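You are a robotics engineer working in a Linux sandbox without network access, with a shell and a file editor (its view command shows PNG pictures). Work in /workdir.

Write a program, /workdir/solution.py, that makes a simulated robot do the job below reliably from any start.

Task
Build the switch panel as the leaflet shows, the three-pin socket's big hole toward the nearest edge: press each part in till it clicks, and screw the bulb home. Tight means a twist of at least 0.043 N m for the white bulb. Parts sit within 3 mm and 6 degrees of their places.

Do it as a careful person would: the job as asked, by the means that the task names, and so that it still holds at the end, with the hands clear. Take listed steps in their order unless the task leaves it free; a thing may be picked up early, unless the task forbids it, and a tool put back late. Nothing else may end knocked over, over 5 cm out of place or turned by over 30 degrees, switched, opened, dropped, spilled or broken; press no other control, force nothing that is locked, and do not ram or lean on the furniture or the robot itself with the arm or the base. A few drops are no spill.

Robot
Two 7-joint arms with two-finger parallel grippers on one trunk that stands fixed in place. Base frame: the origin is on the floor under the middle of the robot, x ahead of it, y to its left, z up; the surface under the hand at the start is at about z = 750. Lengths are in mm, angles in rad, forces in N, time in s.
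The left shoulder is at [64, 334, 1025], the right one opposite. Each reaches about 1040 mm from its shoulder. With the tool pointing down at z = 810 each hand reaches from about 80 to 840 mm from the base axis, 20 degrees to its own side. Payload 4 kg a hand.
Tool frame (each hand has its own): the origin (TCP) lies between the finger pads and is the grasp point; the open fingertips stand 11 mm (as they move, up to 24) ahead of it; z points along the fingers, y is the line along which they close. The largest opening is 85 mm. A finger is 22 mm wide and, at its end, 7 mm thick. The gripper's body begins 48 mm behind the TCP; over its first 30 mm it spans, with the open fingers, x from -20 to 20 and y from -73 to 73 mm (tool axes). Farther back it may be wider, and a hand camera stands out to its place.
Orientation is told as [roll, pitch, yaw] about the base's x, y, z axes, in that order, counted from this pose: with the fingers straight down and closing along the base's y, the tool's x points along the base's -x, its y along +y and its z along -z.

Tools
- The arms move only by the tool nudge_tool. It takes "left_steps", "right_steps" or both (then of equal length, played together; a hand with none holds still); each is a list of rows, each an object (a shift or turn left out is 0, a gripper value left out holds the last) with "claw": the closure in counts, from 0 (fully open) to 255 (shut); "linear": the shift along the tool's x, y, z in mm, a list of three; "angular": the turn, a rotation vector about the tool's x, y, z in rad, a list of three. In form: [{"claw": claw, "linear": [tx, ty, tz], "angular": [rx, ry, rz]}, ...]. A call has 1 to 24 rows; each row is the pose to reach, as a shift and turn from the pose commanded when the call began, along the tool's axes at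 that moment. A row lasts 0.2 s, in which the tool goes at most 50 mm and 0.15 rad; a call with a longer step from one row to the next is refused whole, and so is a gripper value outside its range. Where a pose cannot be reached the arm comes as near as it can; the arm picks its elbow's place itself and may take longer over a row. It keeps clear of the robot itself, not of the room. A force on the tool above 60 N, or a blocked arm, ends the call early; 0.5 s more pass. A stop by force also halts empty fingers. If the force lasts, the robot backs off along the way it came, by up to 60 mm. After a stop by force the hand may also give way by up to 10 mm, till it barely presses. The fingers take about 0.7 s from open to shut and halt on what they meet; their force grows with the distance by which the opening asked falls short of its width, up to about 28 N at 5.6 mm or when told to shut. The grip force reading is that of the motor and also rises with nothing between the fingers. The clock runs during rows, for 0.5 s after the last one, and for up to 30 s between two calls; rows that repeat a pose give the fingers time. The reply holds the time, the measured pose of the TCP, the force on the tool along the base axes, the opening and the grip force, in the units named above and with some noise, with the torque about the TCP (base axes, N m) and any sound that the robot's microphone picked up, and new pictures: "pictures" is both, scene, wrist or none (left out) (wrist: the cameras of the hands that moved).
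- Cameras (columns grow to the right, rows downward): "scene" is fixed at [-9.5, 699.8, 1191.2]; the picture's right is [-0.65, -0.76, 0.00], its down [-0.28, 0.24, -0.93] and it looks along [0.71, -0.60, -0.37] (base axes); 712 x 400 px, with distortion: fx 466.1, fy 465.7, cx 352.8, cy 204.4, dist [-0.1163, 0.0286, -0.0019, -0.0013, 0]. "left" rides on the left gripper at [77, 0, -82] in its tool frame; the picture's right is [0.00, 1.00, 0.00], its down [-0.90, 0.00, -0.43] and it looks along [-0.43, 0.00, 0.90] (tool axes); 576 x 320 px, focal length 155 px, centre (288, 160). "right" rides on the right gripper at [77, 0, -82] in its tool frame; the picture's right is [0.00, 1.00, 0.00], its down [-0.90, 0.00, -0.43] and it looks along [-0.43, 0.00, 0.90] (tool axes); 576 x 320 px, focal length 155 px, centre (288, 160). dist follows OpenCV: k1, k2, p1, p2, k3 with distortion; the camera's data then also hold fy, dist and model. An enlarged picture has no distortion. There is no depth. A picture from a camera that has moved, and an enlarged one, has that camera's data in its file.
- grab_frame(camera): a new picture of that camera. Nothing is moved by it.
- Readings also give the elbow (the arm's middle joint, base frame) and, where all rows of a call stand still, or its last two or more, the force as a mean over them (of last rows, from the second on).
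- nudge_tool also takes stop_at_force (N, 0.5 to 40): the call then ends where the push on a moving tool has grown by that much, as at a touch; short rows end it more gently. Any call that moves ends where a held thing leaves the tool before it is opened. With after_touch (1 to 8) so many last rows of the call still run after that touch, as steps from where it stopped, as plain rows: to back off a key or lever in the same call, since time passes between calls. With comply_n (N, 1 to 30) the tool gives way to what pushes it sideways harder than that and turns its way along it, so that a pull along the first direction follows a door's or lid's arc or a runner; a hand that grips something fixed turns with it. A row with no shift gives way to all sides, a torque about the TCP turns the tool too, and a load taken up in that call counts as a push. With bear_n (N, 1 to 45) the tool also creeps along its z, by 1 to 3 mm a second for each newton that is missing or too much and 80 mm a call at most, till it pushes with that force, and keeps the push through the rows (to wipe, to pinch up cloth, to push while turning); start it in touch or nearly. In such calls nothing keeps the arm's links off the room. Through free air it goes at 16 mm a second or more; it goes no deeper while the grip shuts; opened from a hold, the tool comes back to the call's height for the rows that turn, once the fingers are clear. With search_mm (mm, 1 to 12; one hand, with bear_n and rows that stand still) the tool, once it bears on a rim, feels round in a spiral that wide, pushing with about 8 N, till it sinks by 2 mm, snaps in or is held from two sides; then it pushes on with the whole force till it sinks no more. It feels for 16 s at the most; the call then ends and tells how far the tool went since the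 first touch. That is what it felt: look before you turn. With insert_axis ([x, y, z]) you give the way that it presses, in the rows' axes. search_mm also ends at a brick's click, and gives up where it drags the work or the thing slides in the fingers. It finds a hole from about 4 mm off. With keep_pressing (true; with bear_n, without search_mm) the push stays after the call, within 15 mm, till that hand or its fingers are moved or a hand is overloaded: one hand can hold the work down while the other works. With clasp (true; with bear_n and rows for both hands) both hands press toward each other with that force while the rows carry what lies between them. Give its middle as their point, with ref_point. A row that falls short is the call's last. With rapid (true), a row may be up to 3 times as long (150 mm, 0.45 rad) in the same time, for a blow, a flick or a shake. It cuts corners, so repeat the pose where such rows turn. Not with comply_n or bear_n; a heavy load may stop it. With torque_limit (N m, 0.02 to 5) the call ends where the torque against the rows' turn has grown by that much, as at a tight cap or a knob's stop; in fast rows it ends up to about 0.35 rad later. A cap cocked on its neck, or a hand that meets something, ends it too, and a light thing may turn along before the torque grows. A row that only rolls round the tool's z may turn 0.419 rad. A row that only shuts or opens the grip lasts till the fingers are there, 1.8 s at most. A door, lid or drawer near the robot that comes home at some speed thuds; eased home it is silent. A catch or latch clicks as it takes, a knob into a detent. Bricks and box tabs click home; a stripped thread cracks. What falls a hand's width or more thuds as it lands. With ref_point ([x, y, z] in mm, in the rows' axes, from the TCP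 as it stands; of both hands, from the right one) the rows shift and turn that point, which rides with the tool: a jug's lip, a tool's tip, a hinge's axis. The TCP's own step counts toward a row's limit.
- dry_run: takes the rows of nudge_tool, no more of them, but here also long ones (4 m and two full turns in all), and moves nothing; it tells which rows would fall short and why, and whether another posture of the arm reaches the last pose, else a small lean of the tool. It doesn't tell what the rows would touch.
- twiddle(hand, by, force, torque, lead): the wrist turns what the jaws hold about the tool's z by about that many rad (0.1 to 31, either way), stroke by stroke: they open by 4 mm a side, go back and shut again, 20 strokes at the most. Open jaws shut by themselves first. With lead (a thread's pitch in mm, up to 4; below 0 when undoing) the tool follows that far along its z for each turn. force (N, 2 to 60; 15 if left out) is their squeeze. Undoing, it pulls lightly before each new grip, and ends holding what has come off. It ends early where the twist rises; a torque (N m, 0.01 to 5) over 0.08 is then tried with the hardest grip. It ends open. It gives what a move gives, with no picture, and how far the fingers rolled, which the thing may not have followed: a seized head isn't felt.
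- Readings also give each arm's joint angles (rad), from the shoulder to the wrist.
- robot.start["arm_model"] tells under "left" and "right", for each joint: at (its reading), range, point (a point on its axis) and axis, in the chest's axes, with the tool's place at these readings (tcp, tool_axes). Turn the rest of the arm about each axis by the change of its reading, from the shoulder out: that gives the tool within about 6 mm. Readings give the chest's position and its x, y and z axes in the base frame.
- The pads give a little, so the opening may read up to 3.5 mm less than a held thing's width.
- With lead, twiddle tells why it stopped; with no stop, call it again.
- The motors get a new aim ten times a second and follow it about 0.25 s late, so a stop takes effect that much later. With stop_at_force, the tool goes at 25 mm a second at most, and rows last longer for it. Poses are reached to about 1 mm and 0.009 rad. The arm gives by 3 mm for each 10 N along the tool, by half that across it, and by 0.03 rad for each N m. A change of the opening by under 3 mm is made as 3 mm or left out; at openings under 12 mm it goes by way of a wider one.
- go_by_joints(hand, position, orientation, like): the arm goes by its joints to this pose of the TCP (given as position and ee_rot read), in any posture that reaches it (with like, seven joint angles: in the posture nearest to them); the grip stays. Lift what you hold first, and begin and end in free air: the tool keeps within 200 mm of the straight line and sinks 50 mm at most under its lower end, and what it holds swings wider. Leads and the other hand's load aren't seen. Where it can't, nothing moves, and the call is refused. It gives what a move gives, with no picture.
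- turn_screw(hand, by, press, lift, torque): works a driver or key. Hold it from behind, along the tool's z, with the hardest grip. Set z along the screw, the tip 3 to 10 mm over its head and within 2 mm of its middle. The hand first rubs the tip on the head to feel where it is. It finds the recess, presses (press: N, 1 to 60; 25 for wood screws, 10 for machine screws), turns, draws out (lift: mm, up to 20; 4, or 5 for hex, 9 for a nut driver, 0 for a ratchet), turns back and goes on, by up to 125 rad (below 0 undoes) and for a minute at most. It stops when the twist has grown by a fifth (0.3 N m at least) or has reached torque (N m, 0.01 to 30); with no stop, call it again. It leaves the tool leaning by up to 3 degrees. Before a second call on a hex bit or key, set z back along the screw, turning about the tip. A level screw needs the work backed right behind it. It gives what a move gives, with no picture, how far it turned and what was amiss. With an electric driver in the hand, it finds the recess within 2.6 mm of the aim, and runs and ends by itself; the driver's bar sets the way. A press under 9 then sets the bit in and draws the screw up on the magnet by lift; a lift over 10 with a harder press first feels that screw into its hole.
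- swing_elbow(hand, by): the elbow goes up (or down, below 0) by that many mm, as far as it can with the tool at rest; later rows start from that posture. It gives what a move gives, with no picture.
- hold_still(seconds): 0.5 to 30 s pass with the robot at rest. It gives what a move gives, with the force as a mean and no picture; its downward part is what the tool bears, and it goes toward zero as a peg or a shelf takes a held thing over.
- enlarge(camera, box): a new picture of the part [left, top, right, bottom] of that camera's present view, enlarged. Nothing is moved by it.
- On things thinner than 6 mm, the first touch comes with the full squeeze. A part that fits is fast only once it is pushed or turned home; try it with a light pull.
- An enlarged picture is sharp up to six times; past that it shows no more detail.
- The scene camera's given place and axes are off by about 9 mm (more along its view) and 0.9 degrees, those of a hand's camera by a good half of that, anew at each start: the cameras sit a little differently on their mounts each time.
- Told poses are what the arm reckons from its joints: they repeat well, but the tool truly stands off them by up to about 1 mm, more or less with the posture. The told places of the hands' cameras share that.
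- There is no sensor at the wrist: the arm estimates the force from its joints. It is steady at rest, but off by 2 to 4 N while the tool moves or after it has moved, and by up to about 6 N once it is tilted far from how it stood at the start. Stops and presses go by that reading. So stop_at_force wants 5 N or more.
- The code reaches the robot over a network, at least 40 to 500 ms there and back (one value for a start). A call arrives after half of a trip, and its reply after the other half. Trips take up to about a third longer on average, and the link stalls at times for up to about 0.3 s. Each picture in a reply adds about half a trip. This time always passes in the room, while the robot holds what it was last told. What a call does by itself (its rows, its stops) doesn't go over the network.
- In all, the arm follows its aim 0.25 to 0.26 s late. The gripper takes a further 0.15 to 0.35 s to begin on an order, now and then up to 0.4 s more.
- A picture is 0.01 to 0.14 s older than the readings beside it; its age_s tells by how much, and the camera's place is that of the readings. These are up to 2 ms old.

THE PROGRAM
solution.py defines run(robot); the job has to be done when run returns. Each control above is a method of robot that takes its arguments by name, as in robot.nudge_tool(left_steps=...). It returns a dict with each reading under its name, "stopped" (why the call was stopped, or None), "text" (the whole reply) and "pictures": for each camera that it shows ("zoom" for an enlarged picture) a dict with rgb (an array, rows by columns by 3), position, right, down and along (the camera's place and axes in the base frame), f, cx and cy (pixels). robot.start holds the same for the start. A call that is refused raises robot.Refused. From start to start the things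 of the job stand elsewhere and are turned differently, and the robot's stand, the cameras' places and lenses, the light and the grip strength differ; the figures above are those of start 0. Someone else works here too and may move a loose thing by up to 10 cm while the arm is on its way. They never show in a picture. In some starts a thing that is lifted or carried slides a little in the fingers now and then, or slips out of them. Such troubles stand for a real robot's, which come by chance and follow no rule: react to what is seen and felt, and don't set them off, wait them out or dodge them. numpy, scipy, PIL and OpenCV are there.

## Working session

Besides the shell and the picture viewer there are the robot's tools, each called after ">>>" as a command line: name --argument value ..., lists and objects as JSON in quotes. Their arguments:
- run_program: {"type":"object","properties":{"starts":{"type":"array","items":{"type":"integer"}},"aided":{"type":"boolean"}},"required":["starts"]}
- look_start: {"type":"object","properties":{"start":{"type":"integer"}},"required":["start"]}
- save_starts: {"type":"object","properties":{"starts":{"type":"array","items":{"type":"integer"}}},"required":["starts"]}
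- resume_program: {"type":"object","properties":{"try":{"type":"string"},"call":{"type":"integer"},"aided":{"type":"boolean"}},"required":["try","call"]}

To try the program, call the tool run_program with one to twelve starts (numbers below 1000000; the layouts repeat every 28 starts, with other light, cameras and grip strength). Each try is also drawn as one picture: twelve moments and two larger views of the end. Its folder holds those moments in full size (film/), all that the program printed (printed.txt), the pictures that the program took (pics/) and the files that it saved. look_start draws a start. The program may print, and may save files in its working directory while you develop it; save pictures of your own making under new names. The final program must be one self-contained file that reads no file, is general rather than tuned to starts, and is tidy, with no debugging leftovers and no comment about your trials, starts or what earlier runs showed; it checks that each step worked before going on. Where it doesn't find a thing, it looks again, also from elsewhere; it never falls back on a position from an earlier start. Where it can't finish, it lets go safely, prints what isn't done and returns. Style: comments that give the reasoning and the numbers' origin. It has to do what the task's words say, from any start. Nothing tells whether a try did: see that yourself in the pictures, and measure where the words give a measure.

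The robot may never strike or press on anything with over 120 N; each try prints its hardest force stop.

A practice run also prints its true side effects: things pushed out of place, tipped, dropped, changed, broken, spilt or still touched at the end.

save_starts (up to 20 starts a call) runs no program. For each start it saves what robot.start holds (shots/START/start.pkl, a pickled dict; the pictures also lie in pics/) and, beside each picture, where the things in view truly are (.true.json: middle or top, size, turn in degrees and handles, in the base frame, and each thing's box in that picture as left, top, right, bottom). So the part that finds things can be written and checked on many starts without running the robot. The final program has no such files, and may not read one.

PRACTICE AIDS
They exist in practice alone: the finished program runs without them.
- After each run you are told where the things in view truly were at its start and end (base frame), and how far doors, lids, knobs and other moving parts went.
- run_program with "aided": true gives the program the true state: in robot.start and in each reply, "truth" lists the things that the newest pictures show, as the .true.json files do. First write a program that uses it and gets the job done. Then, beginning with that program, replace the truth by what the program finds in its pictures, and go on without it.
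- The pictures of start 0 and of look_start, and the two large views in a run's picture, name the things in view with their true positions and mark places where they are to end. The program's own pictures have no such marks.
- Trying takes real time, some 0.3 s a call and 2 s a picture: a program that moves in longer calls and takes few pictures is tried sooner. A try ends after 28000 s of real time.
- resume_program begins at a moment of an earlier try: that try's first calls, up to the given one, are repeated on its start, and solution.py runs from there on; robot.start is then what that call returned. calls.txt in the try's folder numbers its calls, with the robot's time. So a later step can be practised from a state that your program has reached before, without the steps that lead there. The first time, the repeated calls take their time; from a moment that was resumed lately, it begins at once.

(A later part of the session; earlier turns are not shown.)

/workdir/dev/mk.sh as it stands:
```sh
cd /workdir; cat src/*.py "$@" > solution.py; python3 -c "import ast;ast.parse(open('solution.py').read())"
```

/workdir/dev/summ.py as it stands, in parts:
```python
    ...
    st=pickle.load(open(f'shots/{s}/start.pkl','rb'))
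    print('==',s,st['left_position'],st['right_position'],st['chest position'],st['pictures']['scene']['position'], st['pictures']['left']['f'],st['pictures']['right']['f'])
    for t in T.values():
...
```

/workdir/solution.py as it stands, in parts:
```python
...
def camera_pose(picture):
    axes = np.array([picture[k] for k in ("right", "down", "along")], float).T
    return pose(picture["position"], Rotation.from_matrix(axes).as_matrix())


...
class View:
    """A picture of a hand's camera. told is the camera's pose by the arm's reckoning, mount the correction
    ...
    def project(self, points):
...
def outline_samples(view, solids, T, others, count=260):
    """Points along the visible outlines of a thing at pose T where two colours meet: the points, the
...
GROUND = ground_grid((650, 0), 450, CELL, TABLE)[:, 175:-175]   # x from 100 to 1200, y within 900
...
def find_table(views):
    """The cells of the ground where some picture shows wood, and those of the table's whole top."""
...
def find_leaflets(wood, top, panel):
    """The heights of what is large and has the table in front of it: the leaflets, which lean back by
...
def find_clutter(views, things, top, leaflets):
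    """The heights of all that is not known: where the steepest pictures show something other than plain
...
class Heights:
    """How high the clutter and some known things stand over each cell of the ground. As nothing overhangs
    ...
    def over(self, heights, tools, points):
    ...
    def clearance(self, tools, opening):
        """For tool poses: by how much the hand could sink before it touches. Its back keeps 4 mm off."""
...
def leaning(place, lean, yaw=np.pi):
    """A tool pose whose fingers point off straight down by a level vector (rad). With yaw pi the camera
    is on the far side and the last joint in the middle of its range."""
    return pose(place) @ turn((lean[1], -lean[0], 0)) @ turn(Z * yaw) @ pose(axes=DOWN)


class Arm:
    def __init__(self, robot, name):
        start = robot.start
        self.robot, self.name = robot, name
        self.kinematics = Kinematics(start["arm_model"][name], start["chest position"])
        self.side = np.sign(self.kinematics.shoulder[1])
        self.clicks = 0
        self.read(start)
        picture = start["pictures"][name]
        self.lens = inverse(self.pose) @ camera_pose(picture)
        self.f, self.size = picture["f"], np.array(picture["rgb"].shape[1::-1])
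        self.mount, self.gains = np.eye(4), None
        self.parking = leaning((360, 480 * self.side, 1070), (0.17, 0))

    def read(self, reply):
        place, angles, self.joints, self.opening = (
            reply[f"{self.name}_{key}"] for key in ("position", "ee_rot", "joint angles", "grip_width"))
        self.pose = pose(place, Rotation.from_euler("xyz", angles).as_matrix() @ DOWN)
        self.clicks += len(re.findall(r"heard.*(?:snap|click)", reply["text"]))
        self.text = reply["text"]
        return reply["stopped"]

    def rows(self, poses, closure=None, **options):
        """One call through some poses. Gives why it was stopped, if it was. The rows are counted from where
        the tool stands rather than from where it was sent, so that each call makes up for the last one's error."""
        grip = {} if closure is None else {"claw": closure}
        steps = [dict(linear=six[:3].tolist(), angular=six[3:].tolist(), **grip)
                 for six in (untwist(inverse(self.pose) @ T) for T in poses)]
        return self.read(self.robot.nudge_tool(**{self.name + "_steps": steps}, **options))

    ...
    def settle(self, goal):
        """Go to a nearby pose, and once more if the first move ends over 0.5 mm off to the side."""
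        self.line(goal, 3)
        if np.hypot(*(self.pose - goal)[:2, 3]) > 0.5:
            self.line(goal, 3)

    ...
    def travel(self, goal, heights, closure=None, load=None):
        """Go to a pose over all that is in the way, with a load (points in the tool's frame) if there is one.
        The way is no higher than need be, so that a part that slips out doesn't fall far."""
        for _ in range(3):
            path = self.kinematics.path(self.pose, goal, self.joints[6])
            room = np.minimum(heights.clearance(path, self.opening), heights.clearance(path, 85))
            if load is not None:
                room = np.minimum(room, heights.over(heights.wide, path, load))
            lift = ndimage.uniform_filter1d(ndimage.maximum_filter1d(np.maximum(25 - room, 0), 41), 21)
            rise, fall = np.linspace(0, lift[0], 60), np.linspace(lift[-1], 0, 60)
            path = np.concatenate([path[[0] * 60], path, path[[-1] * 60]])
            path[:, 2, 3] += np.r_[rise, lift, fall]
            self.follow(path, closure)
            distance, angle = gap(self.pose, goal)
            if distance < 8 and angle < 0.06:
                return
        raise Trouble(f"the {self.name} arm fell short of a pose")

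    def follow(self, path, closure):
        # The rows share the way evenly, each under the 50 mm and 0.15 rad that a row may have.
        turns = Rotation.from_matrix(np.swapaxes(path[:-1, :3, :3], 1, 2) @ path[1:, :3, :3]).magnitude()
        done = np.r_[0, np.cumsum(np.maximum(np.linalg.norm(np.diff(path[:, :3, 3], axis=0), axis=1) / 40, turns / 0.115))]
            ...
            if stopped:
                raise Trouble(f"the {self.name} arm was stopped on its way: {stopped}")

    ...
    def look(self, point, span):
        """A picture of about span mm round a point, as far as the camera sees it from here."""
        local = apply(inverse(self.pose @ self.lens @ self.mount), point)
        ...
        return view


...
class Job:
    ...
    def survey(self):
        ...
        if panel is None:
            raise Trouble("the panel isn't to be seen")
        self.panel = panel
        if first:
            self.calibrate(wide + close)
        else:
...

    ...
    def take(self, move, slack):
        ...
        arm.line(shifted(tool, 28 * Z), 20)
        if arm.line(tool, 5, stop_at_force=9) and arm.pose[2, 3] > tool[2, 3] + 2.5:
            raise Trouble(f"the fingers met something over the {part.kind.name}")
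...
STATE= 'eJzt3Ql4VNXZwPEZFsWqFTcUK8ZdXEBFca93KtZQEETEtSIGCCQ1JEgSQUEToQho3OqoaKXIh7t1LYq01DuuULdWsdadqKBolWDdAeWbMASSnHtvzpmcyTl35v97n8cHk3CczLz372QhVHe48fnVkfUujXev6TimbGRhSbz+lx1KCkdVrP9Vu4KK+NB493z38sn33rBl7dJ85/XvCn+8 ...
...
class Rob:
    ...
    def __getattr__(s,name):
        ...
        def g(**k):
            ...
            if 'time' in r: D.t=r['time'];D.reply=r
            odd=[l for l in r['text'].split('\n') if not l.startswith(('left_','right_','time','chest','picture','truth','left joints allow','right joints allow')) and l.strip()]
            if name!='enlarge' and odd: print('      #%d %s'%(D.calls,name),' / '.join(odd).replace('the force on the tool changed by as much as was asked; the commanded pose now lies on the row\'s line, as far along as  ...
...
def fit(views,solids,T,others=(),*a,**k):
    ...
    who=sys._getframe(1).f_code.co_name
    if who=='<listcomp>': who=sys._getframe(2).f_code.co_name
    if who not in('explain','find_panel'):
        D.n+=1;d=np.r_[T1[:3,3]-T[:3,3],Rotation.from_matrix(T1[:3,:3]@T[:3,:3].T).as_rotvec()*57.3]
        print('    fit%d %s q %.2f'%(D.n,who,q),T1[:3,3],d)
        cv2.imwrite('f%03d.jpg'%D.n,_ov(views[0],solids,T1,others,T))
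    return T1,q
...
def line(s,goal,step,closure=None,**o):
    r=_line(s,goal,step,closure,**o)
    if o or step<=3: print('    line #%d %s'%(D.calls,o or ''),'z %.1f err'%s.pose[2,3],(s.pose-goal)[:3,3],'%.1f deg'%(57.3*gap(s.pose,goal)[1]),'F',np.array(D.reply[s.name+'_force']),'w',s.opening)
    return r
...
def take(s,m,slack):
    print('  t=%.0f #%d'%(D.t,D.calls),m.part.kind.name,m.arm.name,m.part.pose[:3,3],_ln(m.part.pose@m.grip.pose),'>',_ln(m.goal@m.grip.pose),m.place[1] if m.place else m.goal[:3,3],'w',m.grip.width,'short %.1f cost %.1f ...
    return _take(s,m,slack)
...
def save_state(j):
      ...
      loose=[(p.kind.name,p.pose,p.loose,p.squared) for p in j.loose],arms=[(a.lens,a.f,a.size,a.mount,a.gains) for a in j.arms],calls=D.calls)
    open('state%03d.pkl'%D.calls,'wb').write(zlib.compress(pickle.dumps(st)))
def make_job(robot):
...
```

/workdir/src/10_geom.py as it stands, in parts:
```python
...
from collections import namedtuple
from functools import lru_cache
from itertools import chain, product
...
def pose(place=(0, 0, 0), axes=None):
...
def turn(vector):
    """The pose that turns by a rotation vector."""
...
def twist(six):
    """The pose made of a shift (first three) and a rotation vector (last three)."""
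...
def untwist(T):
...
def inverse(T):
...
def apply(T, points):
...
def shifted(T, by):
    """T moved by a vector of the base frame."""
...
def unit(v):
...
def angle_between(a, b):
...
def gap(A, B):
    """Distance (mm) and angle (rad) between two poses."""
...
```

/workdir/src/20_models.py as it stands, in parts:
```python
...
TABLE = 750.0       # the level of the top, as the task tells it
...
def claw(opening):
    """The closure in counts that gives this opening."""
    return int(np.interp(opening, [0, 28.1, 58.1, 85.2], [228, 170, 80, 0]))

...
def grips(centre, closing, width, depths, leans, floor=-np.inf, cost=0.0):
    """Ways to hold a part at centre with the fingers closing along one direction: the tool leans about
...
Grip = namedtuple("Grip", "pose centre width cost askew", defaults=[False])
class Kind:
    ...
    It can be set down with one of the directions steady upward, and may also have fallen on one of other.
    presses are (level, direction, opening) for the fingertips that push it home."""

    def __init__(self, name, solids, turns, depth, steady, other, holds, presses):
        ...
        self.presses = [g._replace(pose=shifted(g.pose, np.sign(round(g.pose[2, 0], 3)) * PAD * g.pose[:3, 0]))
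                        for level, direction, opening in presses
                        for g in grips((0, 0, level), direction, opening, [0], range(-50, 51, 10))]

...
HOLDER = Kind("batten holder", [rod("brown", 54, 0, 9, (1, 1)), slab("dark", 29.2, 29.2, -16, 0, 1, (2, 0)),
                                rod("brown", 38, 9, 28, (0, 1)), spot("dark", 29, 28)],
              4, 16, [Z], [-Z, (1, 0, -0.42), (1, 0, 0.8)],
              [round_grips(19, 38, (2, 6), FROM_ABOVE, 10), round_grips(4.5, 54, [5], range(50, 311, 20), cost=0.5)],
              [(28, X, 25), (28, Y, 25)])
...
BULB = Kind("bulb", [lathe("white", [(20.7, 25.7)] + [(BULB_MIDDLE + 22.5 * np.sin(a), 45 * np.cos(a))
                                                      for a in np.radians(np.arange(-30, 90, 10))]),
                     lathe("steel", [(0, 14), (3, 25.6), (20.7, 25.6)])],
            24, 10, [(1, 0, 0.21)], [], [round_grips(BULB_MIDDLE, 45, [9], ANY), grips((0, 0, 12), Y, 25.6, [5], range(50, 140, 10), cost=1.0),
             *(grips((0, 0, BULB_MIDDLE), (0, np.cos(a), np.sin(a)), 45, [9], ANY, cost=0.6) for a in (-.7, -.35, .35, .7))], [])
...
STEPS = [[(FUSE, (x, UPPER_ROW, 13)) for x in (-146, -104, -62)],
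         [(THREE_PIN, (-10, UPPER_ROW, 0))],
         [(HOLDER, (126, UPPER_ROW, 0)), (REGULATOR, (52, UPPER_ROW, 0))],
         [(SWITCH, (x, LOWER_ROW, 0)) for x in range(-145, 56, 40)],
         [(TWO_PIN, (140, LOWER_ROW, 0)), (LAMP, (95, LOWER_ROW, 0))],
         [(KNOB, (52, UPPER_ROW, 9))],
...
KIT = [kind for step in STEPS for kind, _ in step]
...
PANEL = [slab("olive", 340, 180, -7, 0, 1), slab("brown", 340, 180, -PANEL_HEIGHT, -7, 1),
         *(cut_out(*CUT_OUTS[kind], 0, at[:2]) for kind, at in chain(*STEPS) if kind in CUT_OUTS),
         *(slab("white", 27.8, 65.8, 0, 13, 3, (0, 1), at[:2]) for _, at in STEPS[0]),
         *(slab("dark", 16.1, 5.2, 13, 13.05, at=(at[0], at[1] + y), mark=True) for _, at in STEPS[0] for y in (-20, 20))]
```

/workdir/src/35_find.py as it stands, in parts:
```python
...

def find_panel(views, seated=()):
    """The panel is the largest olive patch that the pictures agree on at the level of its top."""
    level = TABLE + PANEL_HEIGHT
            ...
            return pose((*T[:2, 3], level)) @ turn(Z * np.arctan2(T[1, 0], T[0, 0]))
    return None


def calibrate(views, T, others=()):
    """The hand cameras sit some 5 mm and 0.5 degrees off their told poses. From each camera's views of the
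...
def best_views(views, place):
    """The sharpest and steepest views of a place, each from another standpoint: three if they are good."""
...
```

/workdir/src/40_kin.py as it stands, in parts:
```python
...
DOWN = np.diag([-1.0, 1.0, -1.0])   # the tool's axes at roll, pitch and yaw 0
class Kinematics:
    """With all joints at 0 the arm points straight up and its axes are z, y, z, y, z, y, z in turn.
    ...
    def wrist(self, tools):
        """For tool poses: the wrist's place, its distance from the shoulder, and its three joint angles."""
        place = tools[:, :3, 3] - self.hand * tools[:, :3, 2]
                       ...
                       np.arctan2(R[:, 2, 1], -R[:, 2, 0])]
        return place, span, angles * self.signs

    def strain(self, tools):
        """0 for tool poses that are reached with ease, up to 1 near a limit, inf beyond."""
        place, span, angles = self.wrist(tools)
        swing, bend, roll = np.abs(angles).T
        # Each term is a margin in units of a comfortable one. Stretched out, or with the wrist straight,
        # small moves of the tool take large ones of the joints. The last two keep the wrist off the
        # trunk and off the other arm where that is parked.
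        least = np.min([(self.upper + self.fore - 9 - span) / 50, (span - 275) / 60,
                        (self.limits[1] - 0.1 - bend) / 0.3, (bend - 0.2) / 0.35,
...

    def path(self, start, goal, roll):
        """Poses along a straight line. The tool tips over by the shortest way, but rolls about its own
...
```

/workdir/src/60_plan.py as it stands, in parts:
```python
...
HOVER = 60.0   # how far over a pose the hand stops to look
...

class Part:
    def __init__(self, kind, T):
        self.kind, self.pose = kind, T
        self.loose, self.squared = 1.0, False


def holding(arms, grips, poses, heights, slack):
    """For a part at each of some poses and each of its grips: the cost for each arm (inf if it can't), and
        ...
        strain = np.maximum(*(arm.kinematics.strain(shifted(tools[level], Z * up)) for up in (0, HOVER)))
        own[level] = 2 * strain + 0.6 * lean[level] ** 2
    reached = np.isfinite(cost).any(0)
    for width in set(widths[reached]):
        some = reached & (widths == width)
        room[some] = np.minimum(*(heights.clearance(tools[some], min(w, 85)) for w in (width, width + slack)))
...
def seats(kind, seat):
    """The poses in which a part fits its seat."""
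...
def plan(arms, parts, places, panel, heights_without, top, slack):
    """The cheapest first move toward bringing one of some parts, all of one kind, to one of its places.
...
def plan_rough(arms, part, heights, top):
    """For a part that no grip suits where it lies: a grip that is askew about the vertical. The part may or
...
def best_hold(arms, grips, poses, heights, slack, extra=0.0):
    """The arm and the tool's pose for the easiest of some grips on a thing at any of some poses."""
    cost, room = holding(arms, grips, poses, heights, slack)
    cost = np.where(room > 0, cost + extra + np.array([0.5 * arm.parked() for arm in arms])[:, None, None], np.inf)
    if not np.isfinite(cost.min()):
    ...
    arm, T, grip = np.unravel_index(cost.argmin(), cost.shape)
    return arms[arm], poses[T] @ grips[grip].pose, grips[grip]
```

```bash
cd /workdir; cp -r src /tmp/src_v1; python3 - <<'E'
import re
def sub(f,a,b):
    s=open(f).read();assert s.count(a)==1,(f,a,s.count(a));open(f,'w').write(s.replace(a,b))
sub('src/20_models.py','''    """The closure in counts that gives this opening."""
    return int(np.interp(opening, [0, 28.1, 58.1, 85.2], [228, 170, 80, 0]))''','''    """The closure in counts that gives this opening."""
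    return int(np.interp(opening, [0, 85], [255, 0]))''')
sub('src/20_models.py','''    presses are (level, direction, opening) for the fingertips that push it home."""''','''    presses are (level, direction, opening) for the fingertips that push it home, the best first: side by
    side across the way in which it tips most easily."""''')
sub('src/20_models.py','''                        for level, direction, opening in presses
                        for g in grips((0, 0, level), direction, opening, [0], range(-50, 51, 10))]''','''                        for rank, (level, direction, opening) in enumerate(presses)
                        for g in grips((0, 0, level), direction, opening, [0], range(-50, 51, 10), cost=0.6 * rank)]''')
sub('src/40_kin.py','''        """For tool poses: the wrist's place, its distance from the shoulder, and its three joint angles."""''',
'''        """For tool poses: the wrist's place, its distance from the shoulder, its three joint angles, and
        by how much the upper arm leans toward it."""''')
sub('src/40_kin.py','''        return place, span, angles * self.signs
''','''        lean = np.arccos(out[:, 2]) - np.arcsin(np.sqrt(1 - cosine[:, 0] ** 2) * self.fore / self.upper)
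        return place, span, angles * self.signs, lean
''')
sub('src/40_kin.py','''        place, span, angles = self.wrist(tools)''','''        place, span, angles, lean = self.wrist(tools)''')
sub('src/40_kin.py','''        # Each term is a margin in units of a comfortable one. Stretched out, or with the wrist straight,
        # small moves of the tool take large ones of the joints. The last two keep the wrist off the
        # trunk and off the other arm where that is parked.
        least = np.min([(self.upper + self.fore - 9 - span) / 50, (span - 275) / 60,''','''        # Each term is a margin in units of a comfortable one. Stretched out, or with the wrist straight or
        # the upper arm upright, small moves of the tool take large ones of the joints. The last two keep
        # the wrist off the trunk and off the other arm where that is parked.
        least = np.min([(self.upper + self.fore - 9 - span) / 50, (span - 275) / 60, (lean - 0.08) / 0.2,''')
sub('src/40_kin.py','''    def path(self, start, goal, roll):''','''    def elbow_top(self, tool):
        """How high the elbow can be."""
        return self.shoulder[2] + self.upper * np.cos(self.wrist(tool[None])[3][0])

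    def path(self, start, goal, roll):''')
E
cat > src/50_arm.py <<'E'


# ----------------------------------------------------------------------------------------------
# Moving an arm
# ----------------------------------------------------------------------------------------------

SHUT = 255
# Each hand looks the table over from four standpoints on its side: x, y, the lean that the reach asks for,
# and the x of the middles of two close pictures. The first is where it parks, with the joints at PARKED.
STATIONS = [(420, 520, 0.0, (370, 560)), (685, 400, 0.42, (720, 880)),
            (685, 60, 0.42, (720, 880)), (420, 60, 0.0, (370, 560))]
STATION_LEVEL = TABLE + 320
PARKED = [-0.5, 0.25, 0, 1.5, 0, 1.35, 0.5]


class Trouble(Exception):
    """A step has not worked: things may no longer be where they were thought to be."""


def leaning(place, lean, yaw=np.pi):
    """A tool pose whose fingers point off straight down by a level vector (rad). With yaw pi the camera
    is on the far side and the last joint in the middle of its range."""
    return pose(place) @ turn((lean[1], -lean[0], 0)) @ turn(Z * yaw) @ pose(axes=DOWN)


class Arm:
    def __init__(self, robot, name):
        start = robot.start
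        self.robot, self.name = robot, name
        self.kinematics = Kinematics(start["arm_model"][name], start["chest position"])
        self.side = np.sign(self.kinematics.shoulder[1])
        self.clicks = 0
        self.read(start)
        picture = start["pictures"][name]
        self.lens = inverse(self.pose) @ camera_pose(picture)
        self.f, self.size = picture["f"], np.array(picture["rgb"].shape[1::-1])
        self.mount, self.gains = np.eye(4), None
        self.stations = [leaning((x, y * self.side, STATION_LEVEL), (lean, 0)) for x, y, lean, _ in STATIONS]
        self.load, self.source = None, None   # the points of the part in hand, and the pose it was taken at
        self.tried = []                       # poses that have been tried for the present part

    def listen(self, reply):
        self.clicks += len(re.findall(r"heard.*(?:snap|click)", reply["text"]))

    def read(self, reply):
        place, angles, self.joints, self.elbow, self.opening = (
            reply[f"{self.name}_{key}"] for key in ("position", "ee_rot", "joint angles", "elbow", "grip_width"))
        self.pose = pose(place, Rotation.from_euler("xyz", angles).as_matrix() @ DOWN)
        self.listen(reply)
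        return reply["stopped"]

    def rows(self, poses, closure=None, **options):
        """One call through some poses. Gives why it was stopped, if it was. The rows are counted from where
        the tool stands rather than from where it was sent, so that each call makes up for the last one's error."""
        grip = {} if closure is None else {"claw": closure}
        steps = [dict(linear=six[:3].tolist(), angular=six[3:].tolist(), **grip)
                 for six in (untwist(inverse(self.pose) @ T) for T in poses)]
        return self.read(self.robot.nudge_tool(**{self.name + "_steps": steps}, **options))

    def line(self, goal, step, **options):
        """A short straight move in rows of about step mm; the last is repeated to let the arm settle."""
        six = untwist(inverse(self.pose) @ goal)
        count = int(min(max(np.linalg.norm(six[:3]) / step, np.linalg.norm(six[3:]) / 0.12), 22)) + 1
        return self.rows([self.pose @ twist(six * min(k / count, 1)) for k in range(1, count + 2)], **options)

    def settle(self, goal):
        """Go to a nearby pose, and once more if the first move ends over 0.5 mm off to the side."""
        self.line(goal, 3)
        if np.hypot(*(self.pose - goal)[:2, 3]) > 0.5:
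            self.line(goal, 3)

    def rise(self, by, **options):
        return self.line(shifted(self.pose, by * Z), 15, **options)

    def grip(self, closure):
        self.read(self.robot.nudge_tool(**{self.name + "_steps": [{"claw": closure}]}))

    def let_go(self, slack):
        self.load = None
        self.grip(claw(self.opening + slack))
        self.rise(HOVER)

    def travel(self, goal, heights, closure=None):
        """Go to a pose over all that is in the way. The way is no higher than need be, so that a part that
        slips out doesn't fall far."""
        sag = self.kinematics.elbow_top(self.pose) - self.elbow[2]
        if sag > 45:   # the elbow drifts round; the reach was planned with it up
            self.read(self.robot.swing_elbow(hand=self.name, by=float(sag)))
        for _ in range(3):
            path = self.kinematics.path(self.pose, goal, self.joints[6])
            room = np.minimum(heights.clearance(path, self.opening), heights.clearance(path, 85))
            if self.load is not None:
                room = np.minimum(room, heights.over(heights.wide, path, self.load))
            lift = ndimage.uniform_filter1d(ndimage.maximum_filter1d(np.maximum(25 - room, 0), 41), 21)
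            rise, fall = np.linspace(0, lift[0], 60), np.linspace(lift[-1], 0, 60)
            path = np.concatenate([path[[0] * 60], path, path[[-1] * 60]])
            path[:, 2, 3] += np.r_[rise, lift, fall]
            self.follow(path, closure)
            distance, angle = gap(self.pose, goal)
            if distance < 8 and angle < 0.06:
                return
        raise Trouble(f"the {self.name} arm fell short of a pose")

    def follow(self, path, closure):
        # The rows share the way evenly, each under the 50 mm and 0.15 rad that a row may have.
        turns = Rotation.from_matrix(np.swapaxes(path[:-1, :3, :3], 1, 2) @ path[1:, :3, :3]).magnitude()
        done = np.r_[0, np.cumsum(np.maximum(np.linalg.norm(np.diff(path[:, :3, 3], axis=0), axis=1) / 40, turns / 0.115))]
        marks = np.searchsorted(done, np.linspace(0, done[-1], int(done[-1]) + 2)[1:])
        poses = list(path[marks]) + [path[-1]]
        for first in range(0, len(poses), 24):
            distance, angle = gap(self.pose, poses[first])
            if distance > 49.5 or angle > 0.149:
                return   # it has fallen behind
            stopped = self.rows(poses[first:first + 24], closure)
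            if stopped:
                raise Trouble(f"the {self.name} arm was stopped on its way: {stopped}")

    def parked(self):
        return gap(self.pose, self.stations[0])[0] < 10

    def park(self, heights):
        """Go out of the other arm's way. Joints that have wound up are unwound there, far from everything."""
        if not self.parked():
            with suppress(Trouble):
                self.travel(self.stations[0], heights, 0)
            near = gap(self.pose, self.stations[0])[0] < 150
            if near and (not self.parked() or np.abs(np.subtract(self.joints, PARKED)).max() > 1.8):
                with suppress(self.robot.Refused):
                    self.read(self.robot.go_by_joints(hand=self.name, position=self.stations[0][:3, 3].tolist(),
                                                      orientation=[0, 0, np.pi], like=PARKED))
            if not self.parked():
                raise Trouble(f"the {self.name} arm can't get out of the way")

    def look(self, point, span):
        """A picture of about span mm round a point, as far as the camera sees it from here."""
        local = apply(inverse(self.pose @ self.lens @ self.mount), point)
        depth = max(local[2], 20)
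        half = self.size / 2 * np.clip(span * self.f / depth / self.size[1], 1 / 6, 1)
        middle = np.clip(self.size / 2 + self.f * local[:2] / depth, half, self.size - half)
        reply = self.robot.enlarge(camera=self.name, box=[round(v) for v in (*middle - half, *middle + half)])
        self.listen(reply)
        view = View(reply["pictures"]["zoom"], self.gains, self.lens, self.mount, self.opening)
        self.gains = view.gains
        return view
E
python3 - <<'E'
def sub(f,a,b):
    s=open(f).read();assert s.count(a)==1,(f,a,s.count(a));open(f,'w').write(s.replace(a,b))
sub('/workdir/src/10_geom.py','from functools import','from contextlib import suppress\nfrom functools import')
f='/workdir/src/60_plan.py'
sub(f,'''class Part:
    def __init__(self, kind, T):
        self.kind, self.pose = kind, T
        self.loose, self.squared = 1.0, False
''','''class Part:
    """A loose part. doubt scales how far its pose may be off; squared tells that a holder's turn is known."""

    def __init__(self, kind, T):
        self.kind, self.pose = kind, T
        self.doubt, self.squared = 1.0, False
''')
sub(f,'''        own[level] = 2 * strain + 0.6 * lean[level] ** 2
''','''        own[level] = 2 * strain + 0.6 * lean[level] ** 2
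        for T in arm.tried:   # what has been tried has not worked
            own += 0.7 * np.all(np.abs(tools - T) < (0.3, 0.3, 0.3, 25), axis=(1, 2))
''')
sub(f,'''    cost = np.where(room > 0, cost + extra + np.array([0.5 * arm.parked() for arm in arms])[:, None, None], np.inf)''',
'''    cost += np.array([0.5 * arm.parked() for arm in arms])[:, None, None] + [grip.cost for grip in grips] + extra
    cost = np.where(room > 0, cost, np.inf)''')
sub(f,'''    return arms[arm], poses[T] @ grips[grip].pose, grips[grip]''','''    tool = poses[T] @ grips[grip].pose
    arms[arm].tried.append(tool)
    return arms[arm], tool, grips[grip]''')
E
cat > src/70_job.py <<'E'


# ----------------------------------------------------------------------------------------------
# The job
# ----------------------------------------------------------------------------------------------

class Job:
    def __init__(self, robot):
        self.robot = robot
        self.arms = [Arm(robot, "left"), Arm(robot, "right")]
        self.todo = list(chain(*STEPS))
        self.panel, self.top, self.clutter = None, None, TABLE + 60
        self.seated, self.loose = [], []   # (kind, pose in the panel's frame) pairs, and Parts

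    def fixed(self):
        if self.panel is None:
            return []
        return [(PANEL, self.panel)] + [(kind.solids, self.panel @ T) for kind, T in self.seated]

    def things(self, without=None):
        return self.fixed() + [(part.kind.solids, part.pose) for part in self.loose if part is not without]

    def heights(self, without=None):
        return Heights(self.things(without), self.clutter)

    def clicks(self):
        return sum(arm.clicks for arm in self.arms)

    def go(self, arm, goal, closure=None):
        """Move an arm while the other is out of the way."""
        heights = self.heights()
        for other in self.arms:
            if other is not arm:
                other.park(heights)
        arm.travel(goal, heights, closure)

    # ---- Looking -----------------------------------------------------------------------------

    def survey(self):
        """Find the panel, the loose parts and the clutter."""
        wide, close = [], []
        for arm in sorted(self.arms, key=Arm.parked):
            for station, (x, y, _, middles) in zip(arm.stations[::-1], STATIONS[::-1]):
                self.go(arm, station, 0)
                wide.append((arm, arm.look((x, y * arm.side, TABLE), 1000)))
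                close += [(arm, arm.look((middle, min(y, 370) * arm.side, TABLE), 330)) for middle in middles]
        views = [view for _, view in wide + close]
        if self.panel is None:
            self.calibrate(wide + close, find_panel(views))
        else:
            self.check_panel(views)
        wood, self.top = find_table(views)
        leaflets = find_leaflets(wood, self.top, self.panel)
        allowed = self.top & (leaflets == 0) & (np.abs(GROUND[..., 1]) < 640)
        found = find_parts([view for _, view in close], [kind for kind, _ in self.todo], self.fixed(), allowed)
        self.loose = [Part(kind, T) for kind, T, _ in found]
        self.clutter = find_clutter(views, self.things(), self.top, leaflets)

    def calibrate(self, views, panel):
        """Close views of the panel with the hand turned far to either side tell a camera's shift on its
        mount from the panel's place."""
        middle, views = panel[:3, 3], list(views)
        for arm in self.arms:
            for yaw in (np.pi - 1.2, np.pi + 1.2):
                tool = leaning((0, 0, 0), 0.3 * unit((middle - arm.kinematics.shoulder)[:2]), yaw)
                self.go(arm, shifted(tool, middle - apply(tool @ arm.lens, 230 * Z)))
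                views.append((arm, arm.look(middle, 320)))
        self.panel, mounts = calibrate([[view for owner, view in views if owner is arm] for arm in self.arms], panel)
        for arm, mount in zip(self.arms, mounts):
            arm.mount = mount

    def check_panel(self, views):
        """See whether the panel stands where it did, and else find it anew."""
        for _ in range(2):
            T, quality = fit(best_views(views, self.panel[:3, 3]), PANEL, self.panel, self.fixed()[1:],
                             (5, 5, 0.01, 1e-4, 1e-4, 0.03), reach=5)
            self.panel = T if quality > 0.5 else find_panel(views, self.seated)
            if quality > 0.5:
                return

    def see_part(self, arm, part):
        """Correct a part's pose from a close look."""
        view = arm.look(apply(part.pose, part.kind.middle), 110)
        off, spin = 4 * part.doubt, 0.01 if part.kind is HOLDER else 0.12 * part.doubt
        T, quality = fit([view], part.kind.solids, part.pose, self.things(part),
                         (off, off, 0.7, 0.02, 0.02, spin), reach=off)
        if quality < 0.4:
            raise Trouble(f"the {part.kind.name} isn't where it was seen")
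        part.pose = T

    def see_square(self, part):
        """The holder's square body stands under its round flange, so its turn shows only in a low view:
        from 60 degrees off the vertical, 9 of its 16 mm are in sight."""
        middle, heights = part.pose[:3, 3] - 10 * Z, self.heights(part)
        tool = leaning((0, 0, 0), (0.6, 0), 0)
        tool = shifted(tool, -apply(tool @ self.arms[0].lens, 215 * Z))
        poses = [pose(middle) @ turn(Z * k * np.pi / 12) for k in range(24)]
        sight = np.linspace(0.15, 1, 40)[:, None] * apply(tool @ self.arms[0].lens, 0 * Z)
        hidden = heights.over(heights.wide, np.array(poses), sight) < 0
        arm, tool, _ = best_hold(self.arms, [Grip(tool, None, 85, 0)], poses, self.heights(), 0, 5 * hidden[:, None])
        self.go(arm, tool, 0)
        self.see_part(arm, part)
        view = arm.look(part.pose[:3, 3], 65)
        fits = [fit([view], HOLDER.solids[1:2], part.pose @ turn(Z * k * np.pi / 12), [(HOLDER.solids[:1], part.pose)],
                    (0.4, 0.4, 0.4, 0.005, 0.005, 0.2), reach=2) for k in range(6)]
        T, _ = max(fits, key=lambda f: f[1])
        part.pose, part.squared = pose(part.pose[:3, 3], T[:3, :3]), True

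    def see_held(self, arm, kind, held):
        """The pose of a part in the tool's frame, and how well it fits. It may have slid along the pads and
        turned between them, so if the fit is poor it is tried from other poses too."""
        view = arm.look(apply(arm.pose @ held, kind.middle), 95)
        best = held, 0.0
        for x, z, a in [(0, 0, 0), (0, 6, 0), (6, 0, 0), (-6, 0, 0), (0, -6, 0), (0, 0, 0.25), (0, 0, -0.25)]:
            T, quality = fit([view], kind.solids, arm.pose @ twist((x, 0, z, 0, a, 0)) @ held, self.fixed(),
                             (2.5, 1, 2.5, 0.02, 0.1, 0.02), arm.pose[:3, :3], 4)
            if quality > max(best[1] + 0.05, 0.25):
                best = inverse(arm.pose) @ T, quality
            if quality > 0.7:
                break
        return best

    def see_panel(self, arm, seat, others):
        """The panel's pose as this camera sees it from here. What error the camera has is then the same for
        the panel and for the part in the hand."""
        view = arm.look((self.panel @ seat)[:3, 3], 190)
        T, quality = fit([view], PANEL, self.panel, self.fixed()[1:] + others,
                         (3, 3, 1.5, 0.006, 0.006, 0.015), reach=4, count=500)
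        if quality < 0.4:
            raise Trouble("the panel isn't where it was seen")
        return T

    def see_seated(self, arm, kind, seat):
        """How high over its seat a part stands; inf if it isn't seen there."""
        goal = self.see_panel(arm, seat, [(kind.solids, self.panel @ seat)]) @ seat
        view = arm.look(apply(goal, kind.middle), 100)
        T, quality = fit([view], kind.solids, goal, self.fixed(), (0.5, 0.5, 4, 0.03, 0.03, 0.01), reach=4)
        return (T - goal)[2, 3] if quality > 0.4 else np.inf

    # ---- Handling ----------------------------------------------------------------------------

    def check_held(self, move):
        """The pads give by up to 3.5 mm; an askew grip's width is only roughly known."""
        less, more = (12, 8) if move.grip.askew else (4.5, 3)
        if not -less < move.arm.opening - move.grip.width < more:
            raise Trouble(f"the {move.part.kind.name} isn't in the fingers")

    def take(self, move, slack):
        """Take a part up. Gives its pose in the tool's frame."""
        arm, part, grip = move.arm, move.part, move.grip
        self.go(arm, shifted(part.pose @ grip.pose, HOVER * Z), claw(grip.width + slack))
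        self.see_part(arm, part)
        tool = part.pose @ grip.pose
        arm.tried += [tool, move.goal @ grip.pose]
        arm.line(shifted(tool, 28 * Z), 20)
        if arm.line(tool, 5, stop_at_force=9) and arm.pose[2, 3] > tool[2, 3] + 2.5:
            raise Trouble(f"the fingers met something over the {part.kind.name}")
        # The glass gets some 18 N, the rest the whole grip.
        arm.grip(claw(grip.width - 4) if part.kind is BULB else SHUT)
        self.check_held(move)
        held = inverse(arm.pose) @ part.pose
        held[1, 3] -= apply(held, grip.centre)[1]   # the fingers bring it to their middle
        arm.load, arm.source = apply(held, part.kind.points), arm.pose
        self.loose.remove(part)
        if arm.rise(30, stop_at_force=20):
            raise Trouble(f"the {part.kind.name} doesn't come up")
        self.check_held(move)
        return held

    def set_down(self, move, held, slack):
        arm, part = move.arm, move.part
        self.go(arm, shifted(move.goal @ inverse(held), 35 * Z))
        self.check_held(move)
        if not move.grip.askew:
            held, _ = self.see_held(arm, part.kind, held)
        if gap(inverse(held), move.grip.pose)[1] > 0.3:
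            raise Trouble(f"the {part.kind.name} has turned in the fingers")
        tool = move.goal @ inverse(held)
        if arm.line(shifted(tool, 9 * Z), 14, stop_at_force=9):
            raise Trouble(f"there is no room for the {part.kind.name}")
        arm.line(shifted(tool, -2 * Z), 3, stop_at_force=6)
        part.pose, part.doubt = shifted(move.goal, (arm.pose - tool)[:3, 3] * (1, 1, 0)), 3.0 if move.grip.askew else 1.3
        self.loose.append(part)
        arm.let_go(slack)

    def insert(self, move, held, seat):
        """Bring a part over its seat and into it, as far as the hand has room, and let go."""
        arm, kind = move.arm, move.part.kind
        self.go(arm, shifted(move.goal @ inverse(held), (kind.depth + 35) * Z))
        # The holder's turn can't be seen in the hand, so it is tried a little to either side as well.
        for spin in (0, 0.1, -0.1) if kind is HOLDER else (0, 0, 0):
            self.check_held(move)
            held, quality = self.see_held(arm, kind, held)
            if not quality or gap(inverse(held), move.grip.pose)[1] > 0.3:
                raise Trouble(f"the {kind.name} doesn't sit in the fingers as it should")
            goal = self.see_panel(arm, seat, [(kind.solids, arm.pose @ held)]) @ seat
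            tool = goal @ turn(Z * spin) @ inverse(held)

            def height():
                return (arm.pose - tool)[2, 3]

            if not arm.line(shifted(tool, (kind.depth + 5) * Z), 12, stop_at_force=12):
                arm.settle(shifted(tool, (kind.depth + 3) * Z))
                # A part that stands on the rim is pushed no harder than the arm's give makes of these 8 mm.
                arm.line(shifted(tool, max(kind.depth - 8, move.short - 1) * Z), 3, stop_at_force=14)
                if height() > kind.depth - 2.5:
                    arm.rows([arm.pose] * 2, bear_n=10, search_mm=3, insert_axis=(-arm.pose[2, :3]).tolist())
                self.check_held(move)
                if height() < kind.depth - 2.5:
                    break
            arm.rise(kind.depth + 35 - height())
        else:
            raise Trouble(f"the {kind.name} doesn't go into its place")
        if kind.presses and not move.short:
            arm.line(shifted(arm.pose, -(kind.depth + 14) * Z), 4, stop_at_force=24)
        else:
            arm.line(shifted(arm.pose, min(move.short - 2 - height(), 0) * Z), 3, stop_at_force=7)
        # It counts as loose, and as high as it may stand, till it is known to be fast.
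        move.part.pose = shifted(move.goal, max(height(), 0) * Z)
        self.loose.append(move.part)
        arm.let_go(10)

    def press(self, part, seat, force):
        """Push a part home with the fingertips. Gives the arm that did it."""
        kind = part.kind
        arm, tool, grip = best_hold(self.arms, kind.presses, seats(kind, self.panel @ seat), self.heights(part), 0)
        self.go(arm, shifted(tool, 45 * Z), claw(grip.width))
        tool = self.see_panel(arm, seat, [(kind.solids, part.pose)]) @ inverse(self.panel) @ tool
        if not arm.line(shifted(tool, (kind.depth + 2) * Z), 15, stop_at_force=12):
            # The arm gives by up to 0.8 mm for each newton.
            arm.line(shifted(tool, -0.9 * force * Z), 5, stop_at_force=force)
        arm.rise(50)
        return arm

    def fasten(self, arm, part, seat, clicks):
        """Press a part till there has been a click. With none, it must be seen home after the hardest push."""
        for force in (32, 40, 40):
            if self.clicks() == clicks:
                arm = self.press(part, seat, force)
        if self.clicks() == clicks and abs(self.see_seated(arm, part.kind, seat)) > 1.5:
            raise Trouble(f"the {part.kind.name} doesn't click home")

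    def screw(self, bulb, seat):
        """Turn the bulb in by its ball till it is tight."""
        upright = [grip for grip in BULB.grips if not grip.cost and grip.pose[2, 2] < -0.8]
        arm, tool, grip = best_hold(self.arms, upright, [self.panel @ seat], self.heights(bulb), 14,
                                    [3 * (1 + grip.pose[2, 2]) for grip in upright])
        self.go(arm, shifted(tool, HOVER * Z), claw(grip.width + 20))
        self.see_seated(arm, BULB, seat)
        tool = self.see_panel(arm, seat, [(BULB.solids, bulb.pose)]) @ inverse(self.panel) @ tool
        arm.line(shifted(tool, 25 * Z), 15)
        arm.line(tool, 5, stop_at_force=8)
        for _ in range(3):
            reply = self.robot.twiddle(hand=arm.name, by=25, force=15, torque=0.065, lead=3.6)
            arm.read(reply)
            print(reply["text"], reply["stopped"])
        arm.let_go(20)
        self.see_seated(arm, BULB, seat)

    # ---- The steps ---------------------------------------------------------------------------

    def next_move(self):
        """The next move for the first part that is still to go in, and how much wider the fingers open."""
        kind = self.todo[0][0]
        parts = [part for part in self.loose if part.kind is kind]
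        if not parts:
            raise Trouble(f"no {kind.name} is to be seen")
        if kind is HOLDER and parts[0].pose[2, 2] > 0.95 and not parts[0].squared:
            self.see_square(parts[0])
        places = [place for place in self.todo if place[0] is kind]
        for slack in (16, 8):
            move = plan(self.arms, parts, places, self.panel, self.heights, self.top, slack)
            if np.isfinite(move.cost):
                return move, slack
        return plan_rough(self.arms, parts[0], self.heights(parts[0]), self.top), 10

    def fit_next(self):
        """Bring the next part to its place, by way of the table if need be, and make it fast."""
        for _ in range(6):
            move, slack = self.next_move()
            held = self.take(move, slack)
            if move.place:
                break
            self.set_down(move, held, slack)
        else:
            raise Trouble(f"the {move.part.kind.name} can't be turned the right way")
        seat, clicks = inverse(self.panel) @ move.goal, self.clicks()
        self.insert(move, held, seat)
        if move.part.kind is BULB:
            self.screw(move.part, seat)
        else:
            self.fasten(move.arm, move.part, seat, clicks)
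        self.loose.remove(move.part)
        self.seated.append((move.part.kind, seat))
        self.todo.remove(move.place)
        for arm in self.arms:
            arm.tried = []

    def clear_hands(self):
        """Put back what a hand holds, down to a touch, and take both hands away."""
        for arm in self.arms:
            if arm.load is not None and arm.opening > 6:
                with suppress(Trouble):
                    self.go(arm, shifted(arm.source, 25 * Z))
                arm.line(shifted(arm.pose, (arm.source[2, 3] - 2 - arm.pose[2, 3]) * Z), 3, stop_at_force=7)
            if not arm.parked() and arm.pose[2, 3] < STATION_LEVEL - 100:
                arm.let_go(10)


def run(robot):
    job, setbacks, surveyed = Job(robot), 0, False
    while job.todo and setbacks < 8:
        try:
            if not surveyed:
                job.survey()
                surveyed = True
            job.fit_next()
            setbacks = 0
        except (Trouble, robot.Refused) as trouble:
            print("Looking again:", trouble)
            job.clear_hands()
            setbacks, surveyed = setbacks + 1, False
    for arm in sorted(job.arms, key=Arm.parked):
        with suppress(Trouble, robot.Refused):
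            arm.park(job.heights())
    print("Not done: " + ", ".join(kind.name for kind, _ in job.todo) if job.todo else "The panel is built.")
E
python3 - <<'E'
def sub(f,a,b):
    s=open(f).read();assert s.count(a)==1,(f,a,s.count(a));open(f,'w').write(s.replace(a,b))
f='/workdir/src/35_find.py'
sub(f,"""    return None


def calibrate""","""    raise Trouble("the panel isn't to be seen")


def calibrate""")
E
cat > dev/dbg.py <<'E'


# ======== DEV ONLY ========
import pickle,time,traceback,os,base64,zlib,sys
np.set_printoptions(precision=1,suppress=True,linewidth=200)
class D: calls=0;n=0;t=0;job=None;on=True;reply=None;views=[];low=[]
class Rob:
    def __init__(s,r): s.r=r;s.start=r.start;s.Refused=r.Refused
    def __getattr__(s,name):
        f=getattr(s.r,name)
        def g(**k):
            r=f(**k);D.calls+=1
            if 'time' in r: D.t=r['time'];D.reply=r
            odd=[l for l in r['text'].split('\n') if not l.startswith(('left_','right_','time','chest','picture','truth','left joints allow','right joints allow')) and l.strip()]
            if (name!='enlarge' and (odd or name!='nudge_tool')) or 'heard' in r['text']: print('      #%d %s'%(D.calls,name),' / '.join(odd).replace('the force on the tool changed by as much as was asked; the commanded pose now lies on the row\'s line, as far along as the tool got','force')[:400])
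            return r
        return g
def _ov(view,solids,T,others,T0):
    im=np.clip(view.rgb,0,255).astype('u1')[...,::-1].copy()
    s=outline_samples(view,solids,T,list(others),300)
    if s is not None:
        for u in view.project(s[0]): cv2.circle(im,(int(u[0]*16-8),int(u[1]*16-8)),9,(255,0,255),-1,cv2.LINE_AA,4)
    return im
_fit=fit
def fit(views,solids,T,others=(),*a,**k):
    T1,q=_fit(views,solids,T,others,*a,**k)
    who=sys._getframe(1).f_code.co_name
    if who=='<listcomp>': who=sys._getframe(2).f_code.co_name
    if who not in('explain','find_panel'):
        D.n+=1;d=np.r_[T1[:3,3]-T[:3,3],Rotation.from_matrix(T1[:3,:3]@T[:3,:3].T).as_rotvec()*57.3]
        print('    fit%d %s q %.2f'%(D.n,who,q),T1[:3,3],d)
        cv2.imwrite('f%03d.jpg'%D.n,_ov(views[0],solids,T1,others,T))
    return T1,q
_line=Arm.line
def line(s,goal,step,**o):
    r=_line(s,goal,step,**o)
    if (o and (r or step<=5)) or step<=3: print('    line #%d %s'%(D.calls,o.get('stop_at_force','')),'z %.1f err'%s.pose[2,3],(s.pose-goal)[:3,3],'%.1f deg'%(57.3*gap(s.pose,goal)[1]),'F',np.array(D.reply[s.name+'_force']),'w',s.opening)
    return r
Arm.line=line
def _ln(T): return '%d%s'%(np.degrees(angle_between(T[:3,2],-Z)),'v' if T[2,0]<-.05 else '')
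_take=Job.take
def take(s,m,slack):
    print('  t=%.0f #%d'%(D.t,D.calls),m.part.kind.name,m.arm.name,m.part.pose[:3,3],_ln(m.part.pose@m.grip.pose),'>',_ln(m.goal@m.grip.pose),m.place[1] if m.place else m.goal[:3,3],'w',m.grip.width,'short %.1f cost %.1f'%(m.short,m.cost),'askew'*m.grip.askew,'slack',slack)
    return _take(s,m,slack)
Job.take=take
_press=Job.press
def press(s,part,seat,force):
    a=_press(s,part,seat,force);print('    pressed',force,a.name,_ln(a.pose));return a
Job.press=press
_fp=find_parts
def find_parts(views,wanted,known,allowed):
    F=_fp(views,wanted,known,allowed);miss=list(wanted)
    for k,T,sc in F: miss.remove(k)
    print('  SURVEY #%d'%D.calls,len(F),'missing',[k.name for k in miss],'low',[(k.name,T[:3,3].round().tolist(),round(float(sc),2)) for k,T,sc in F if sc<0.45 or T[2,3]>772])
    D.found=F;return F
_survey=Job.survey
def survey(s):
    old=list(s.loose);_survey(s);save_state(s)
    if old: print('  NEW',[(p.kind.name,p.pose[:3,3].round().tolist(),round(float(p.pose[2,2]),2)) for p in s.loose if not any(q.kind is p.kind and gap(p.pose,q.pose)[0]<6 for q in old)])
Job.survey=survey
_fn=Job.fit_next
def fit_next(s):
    _fn(s);save_state(s)
Job.fit_next=fit_next
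KINDS={k.name:k for k in KIT}
def save_state(j):
    st=dict(model=MODEL,panel=j.panel,top=np.packbits(j.top),clutter=(j.clutter-TABLE).round().astype('i2'),todo=[(k.name,a) for k,a in j.todo],seated=[(k.name,T) for k,T in j.seated],
      loose=[(p.kind.name,p.pose,p.doubt,p.squared) for p in j.loose],arms=[(a.lens,a.f,a.size,a.mount,a.gains) for a in j.arms],calls=D.calls)
    open('state%03d.pkl'%D.calls,'wb').write(zlib.compress(pickle.dumps(st)))
_Job=Job
def make_job(robot):
    global MODEL
    if 'STATE' not in globals():
        MODEL=robot.start['arm_model'];return _Job(Rob(robot)),False
    st=pickle.loads(zlib.decompress(base64.b64decode(STATE)));MODEL=st['model'];r=Rob(robot);r.start=dict(robot.start)
    r.start['arm_model']=MODEL;r.start['pictures']={h:dict(position=[0,0,0],right=X,down=Y,along=Z,f=1,rgb=np.zeros((3,3,3))) for h in('left','right')};r.start['text']=''
    if 'left_position' not in r.start:
        q=robot.hold_still(seconds=0.5);q.pop('pictures',None);q['text']='';r.start.update(q);st['calls']+=1
    j=_Job(r);j.panel=st['panel'];j.top=np.unpackbits(st['top'])[:GROUND[...,0].size].reshape(GROUND.shape[:2])>0;j.clutter=(st['clutter']+TABLE).astype('f4')
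    j.todo=[(KINDS[k],a) for k,a in st['todo']];j.seated=[(KINDS[k],T) for k,T in st['seated']]
    for k,T,l,q in st['loose']: p=Part(KINDS[k],T);p.doubt=l;p.squared=q;j.loose.append(p)
    for a,v in zip(j.arms,st['arms']): a.lens,a.f,a.size,a.mount,a.gains=v
    D.calls=st['calls'];return j,True
_run=run
def run(robot):
    global Job
    j,resumed=make_job(robot);t0=time.time();Job=lambda r:j
    if resumed:
        def skip():
            del j.survey
        j.survey=skip
    if 'hook' in globals(): hook(j)
    _run(robot);print('real %.0f'%(time.time()-t0));print('.'*int(globals().get('PAD_OUT',0)))
E
cat > dev/h1.py <<'E'
def hook(j):
    _f=j.fit_next
    def f():
        j.todo=[p for p in j.todo if p[0] in(HOLDER,BULB)];_f()
    j.fit_next=f
E
sh dev/mk.sh dev/dbg.py dev/h1.py; python3 -c "import solution"; python3 -m pyflakes solution.py 2>/dev/null | head
```

```text
(no output)
```

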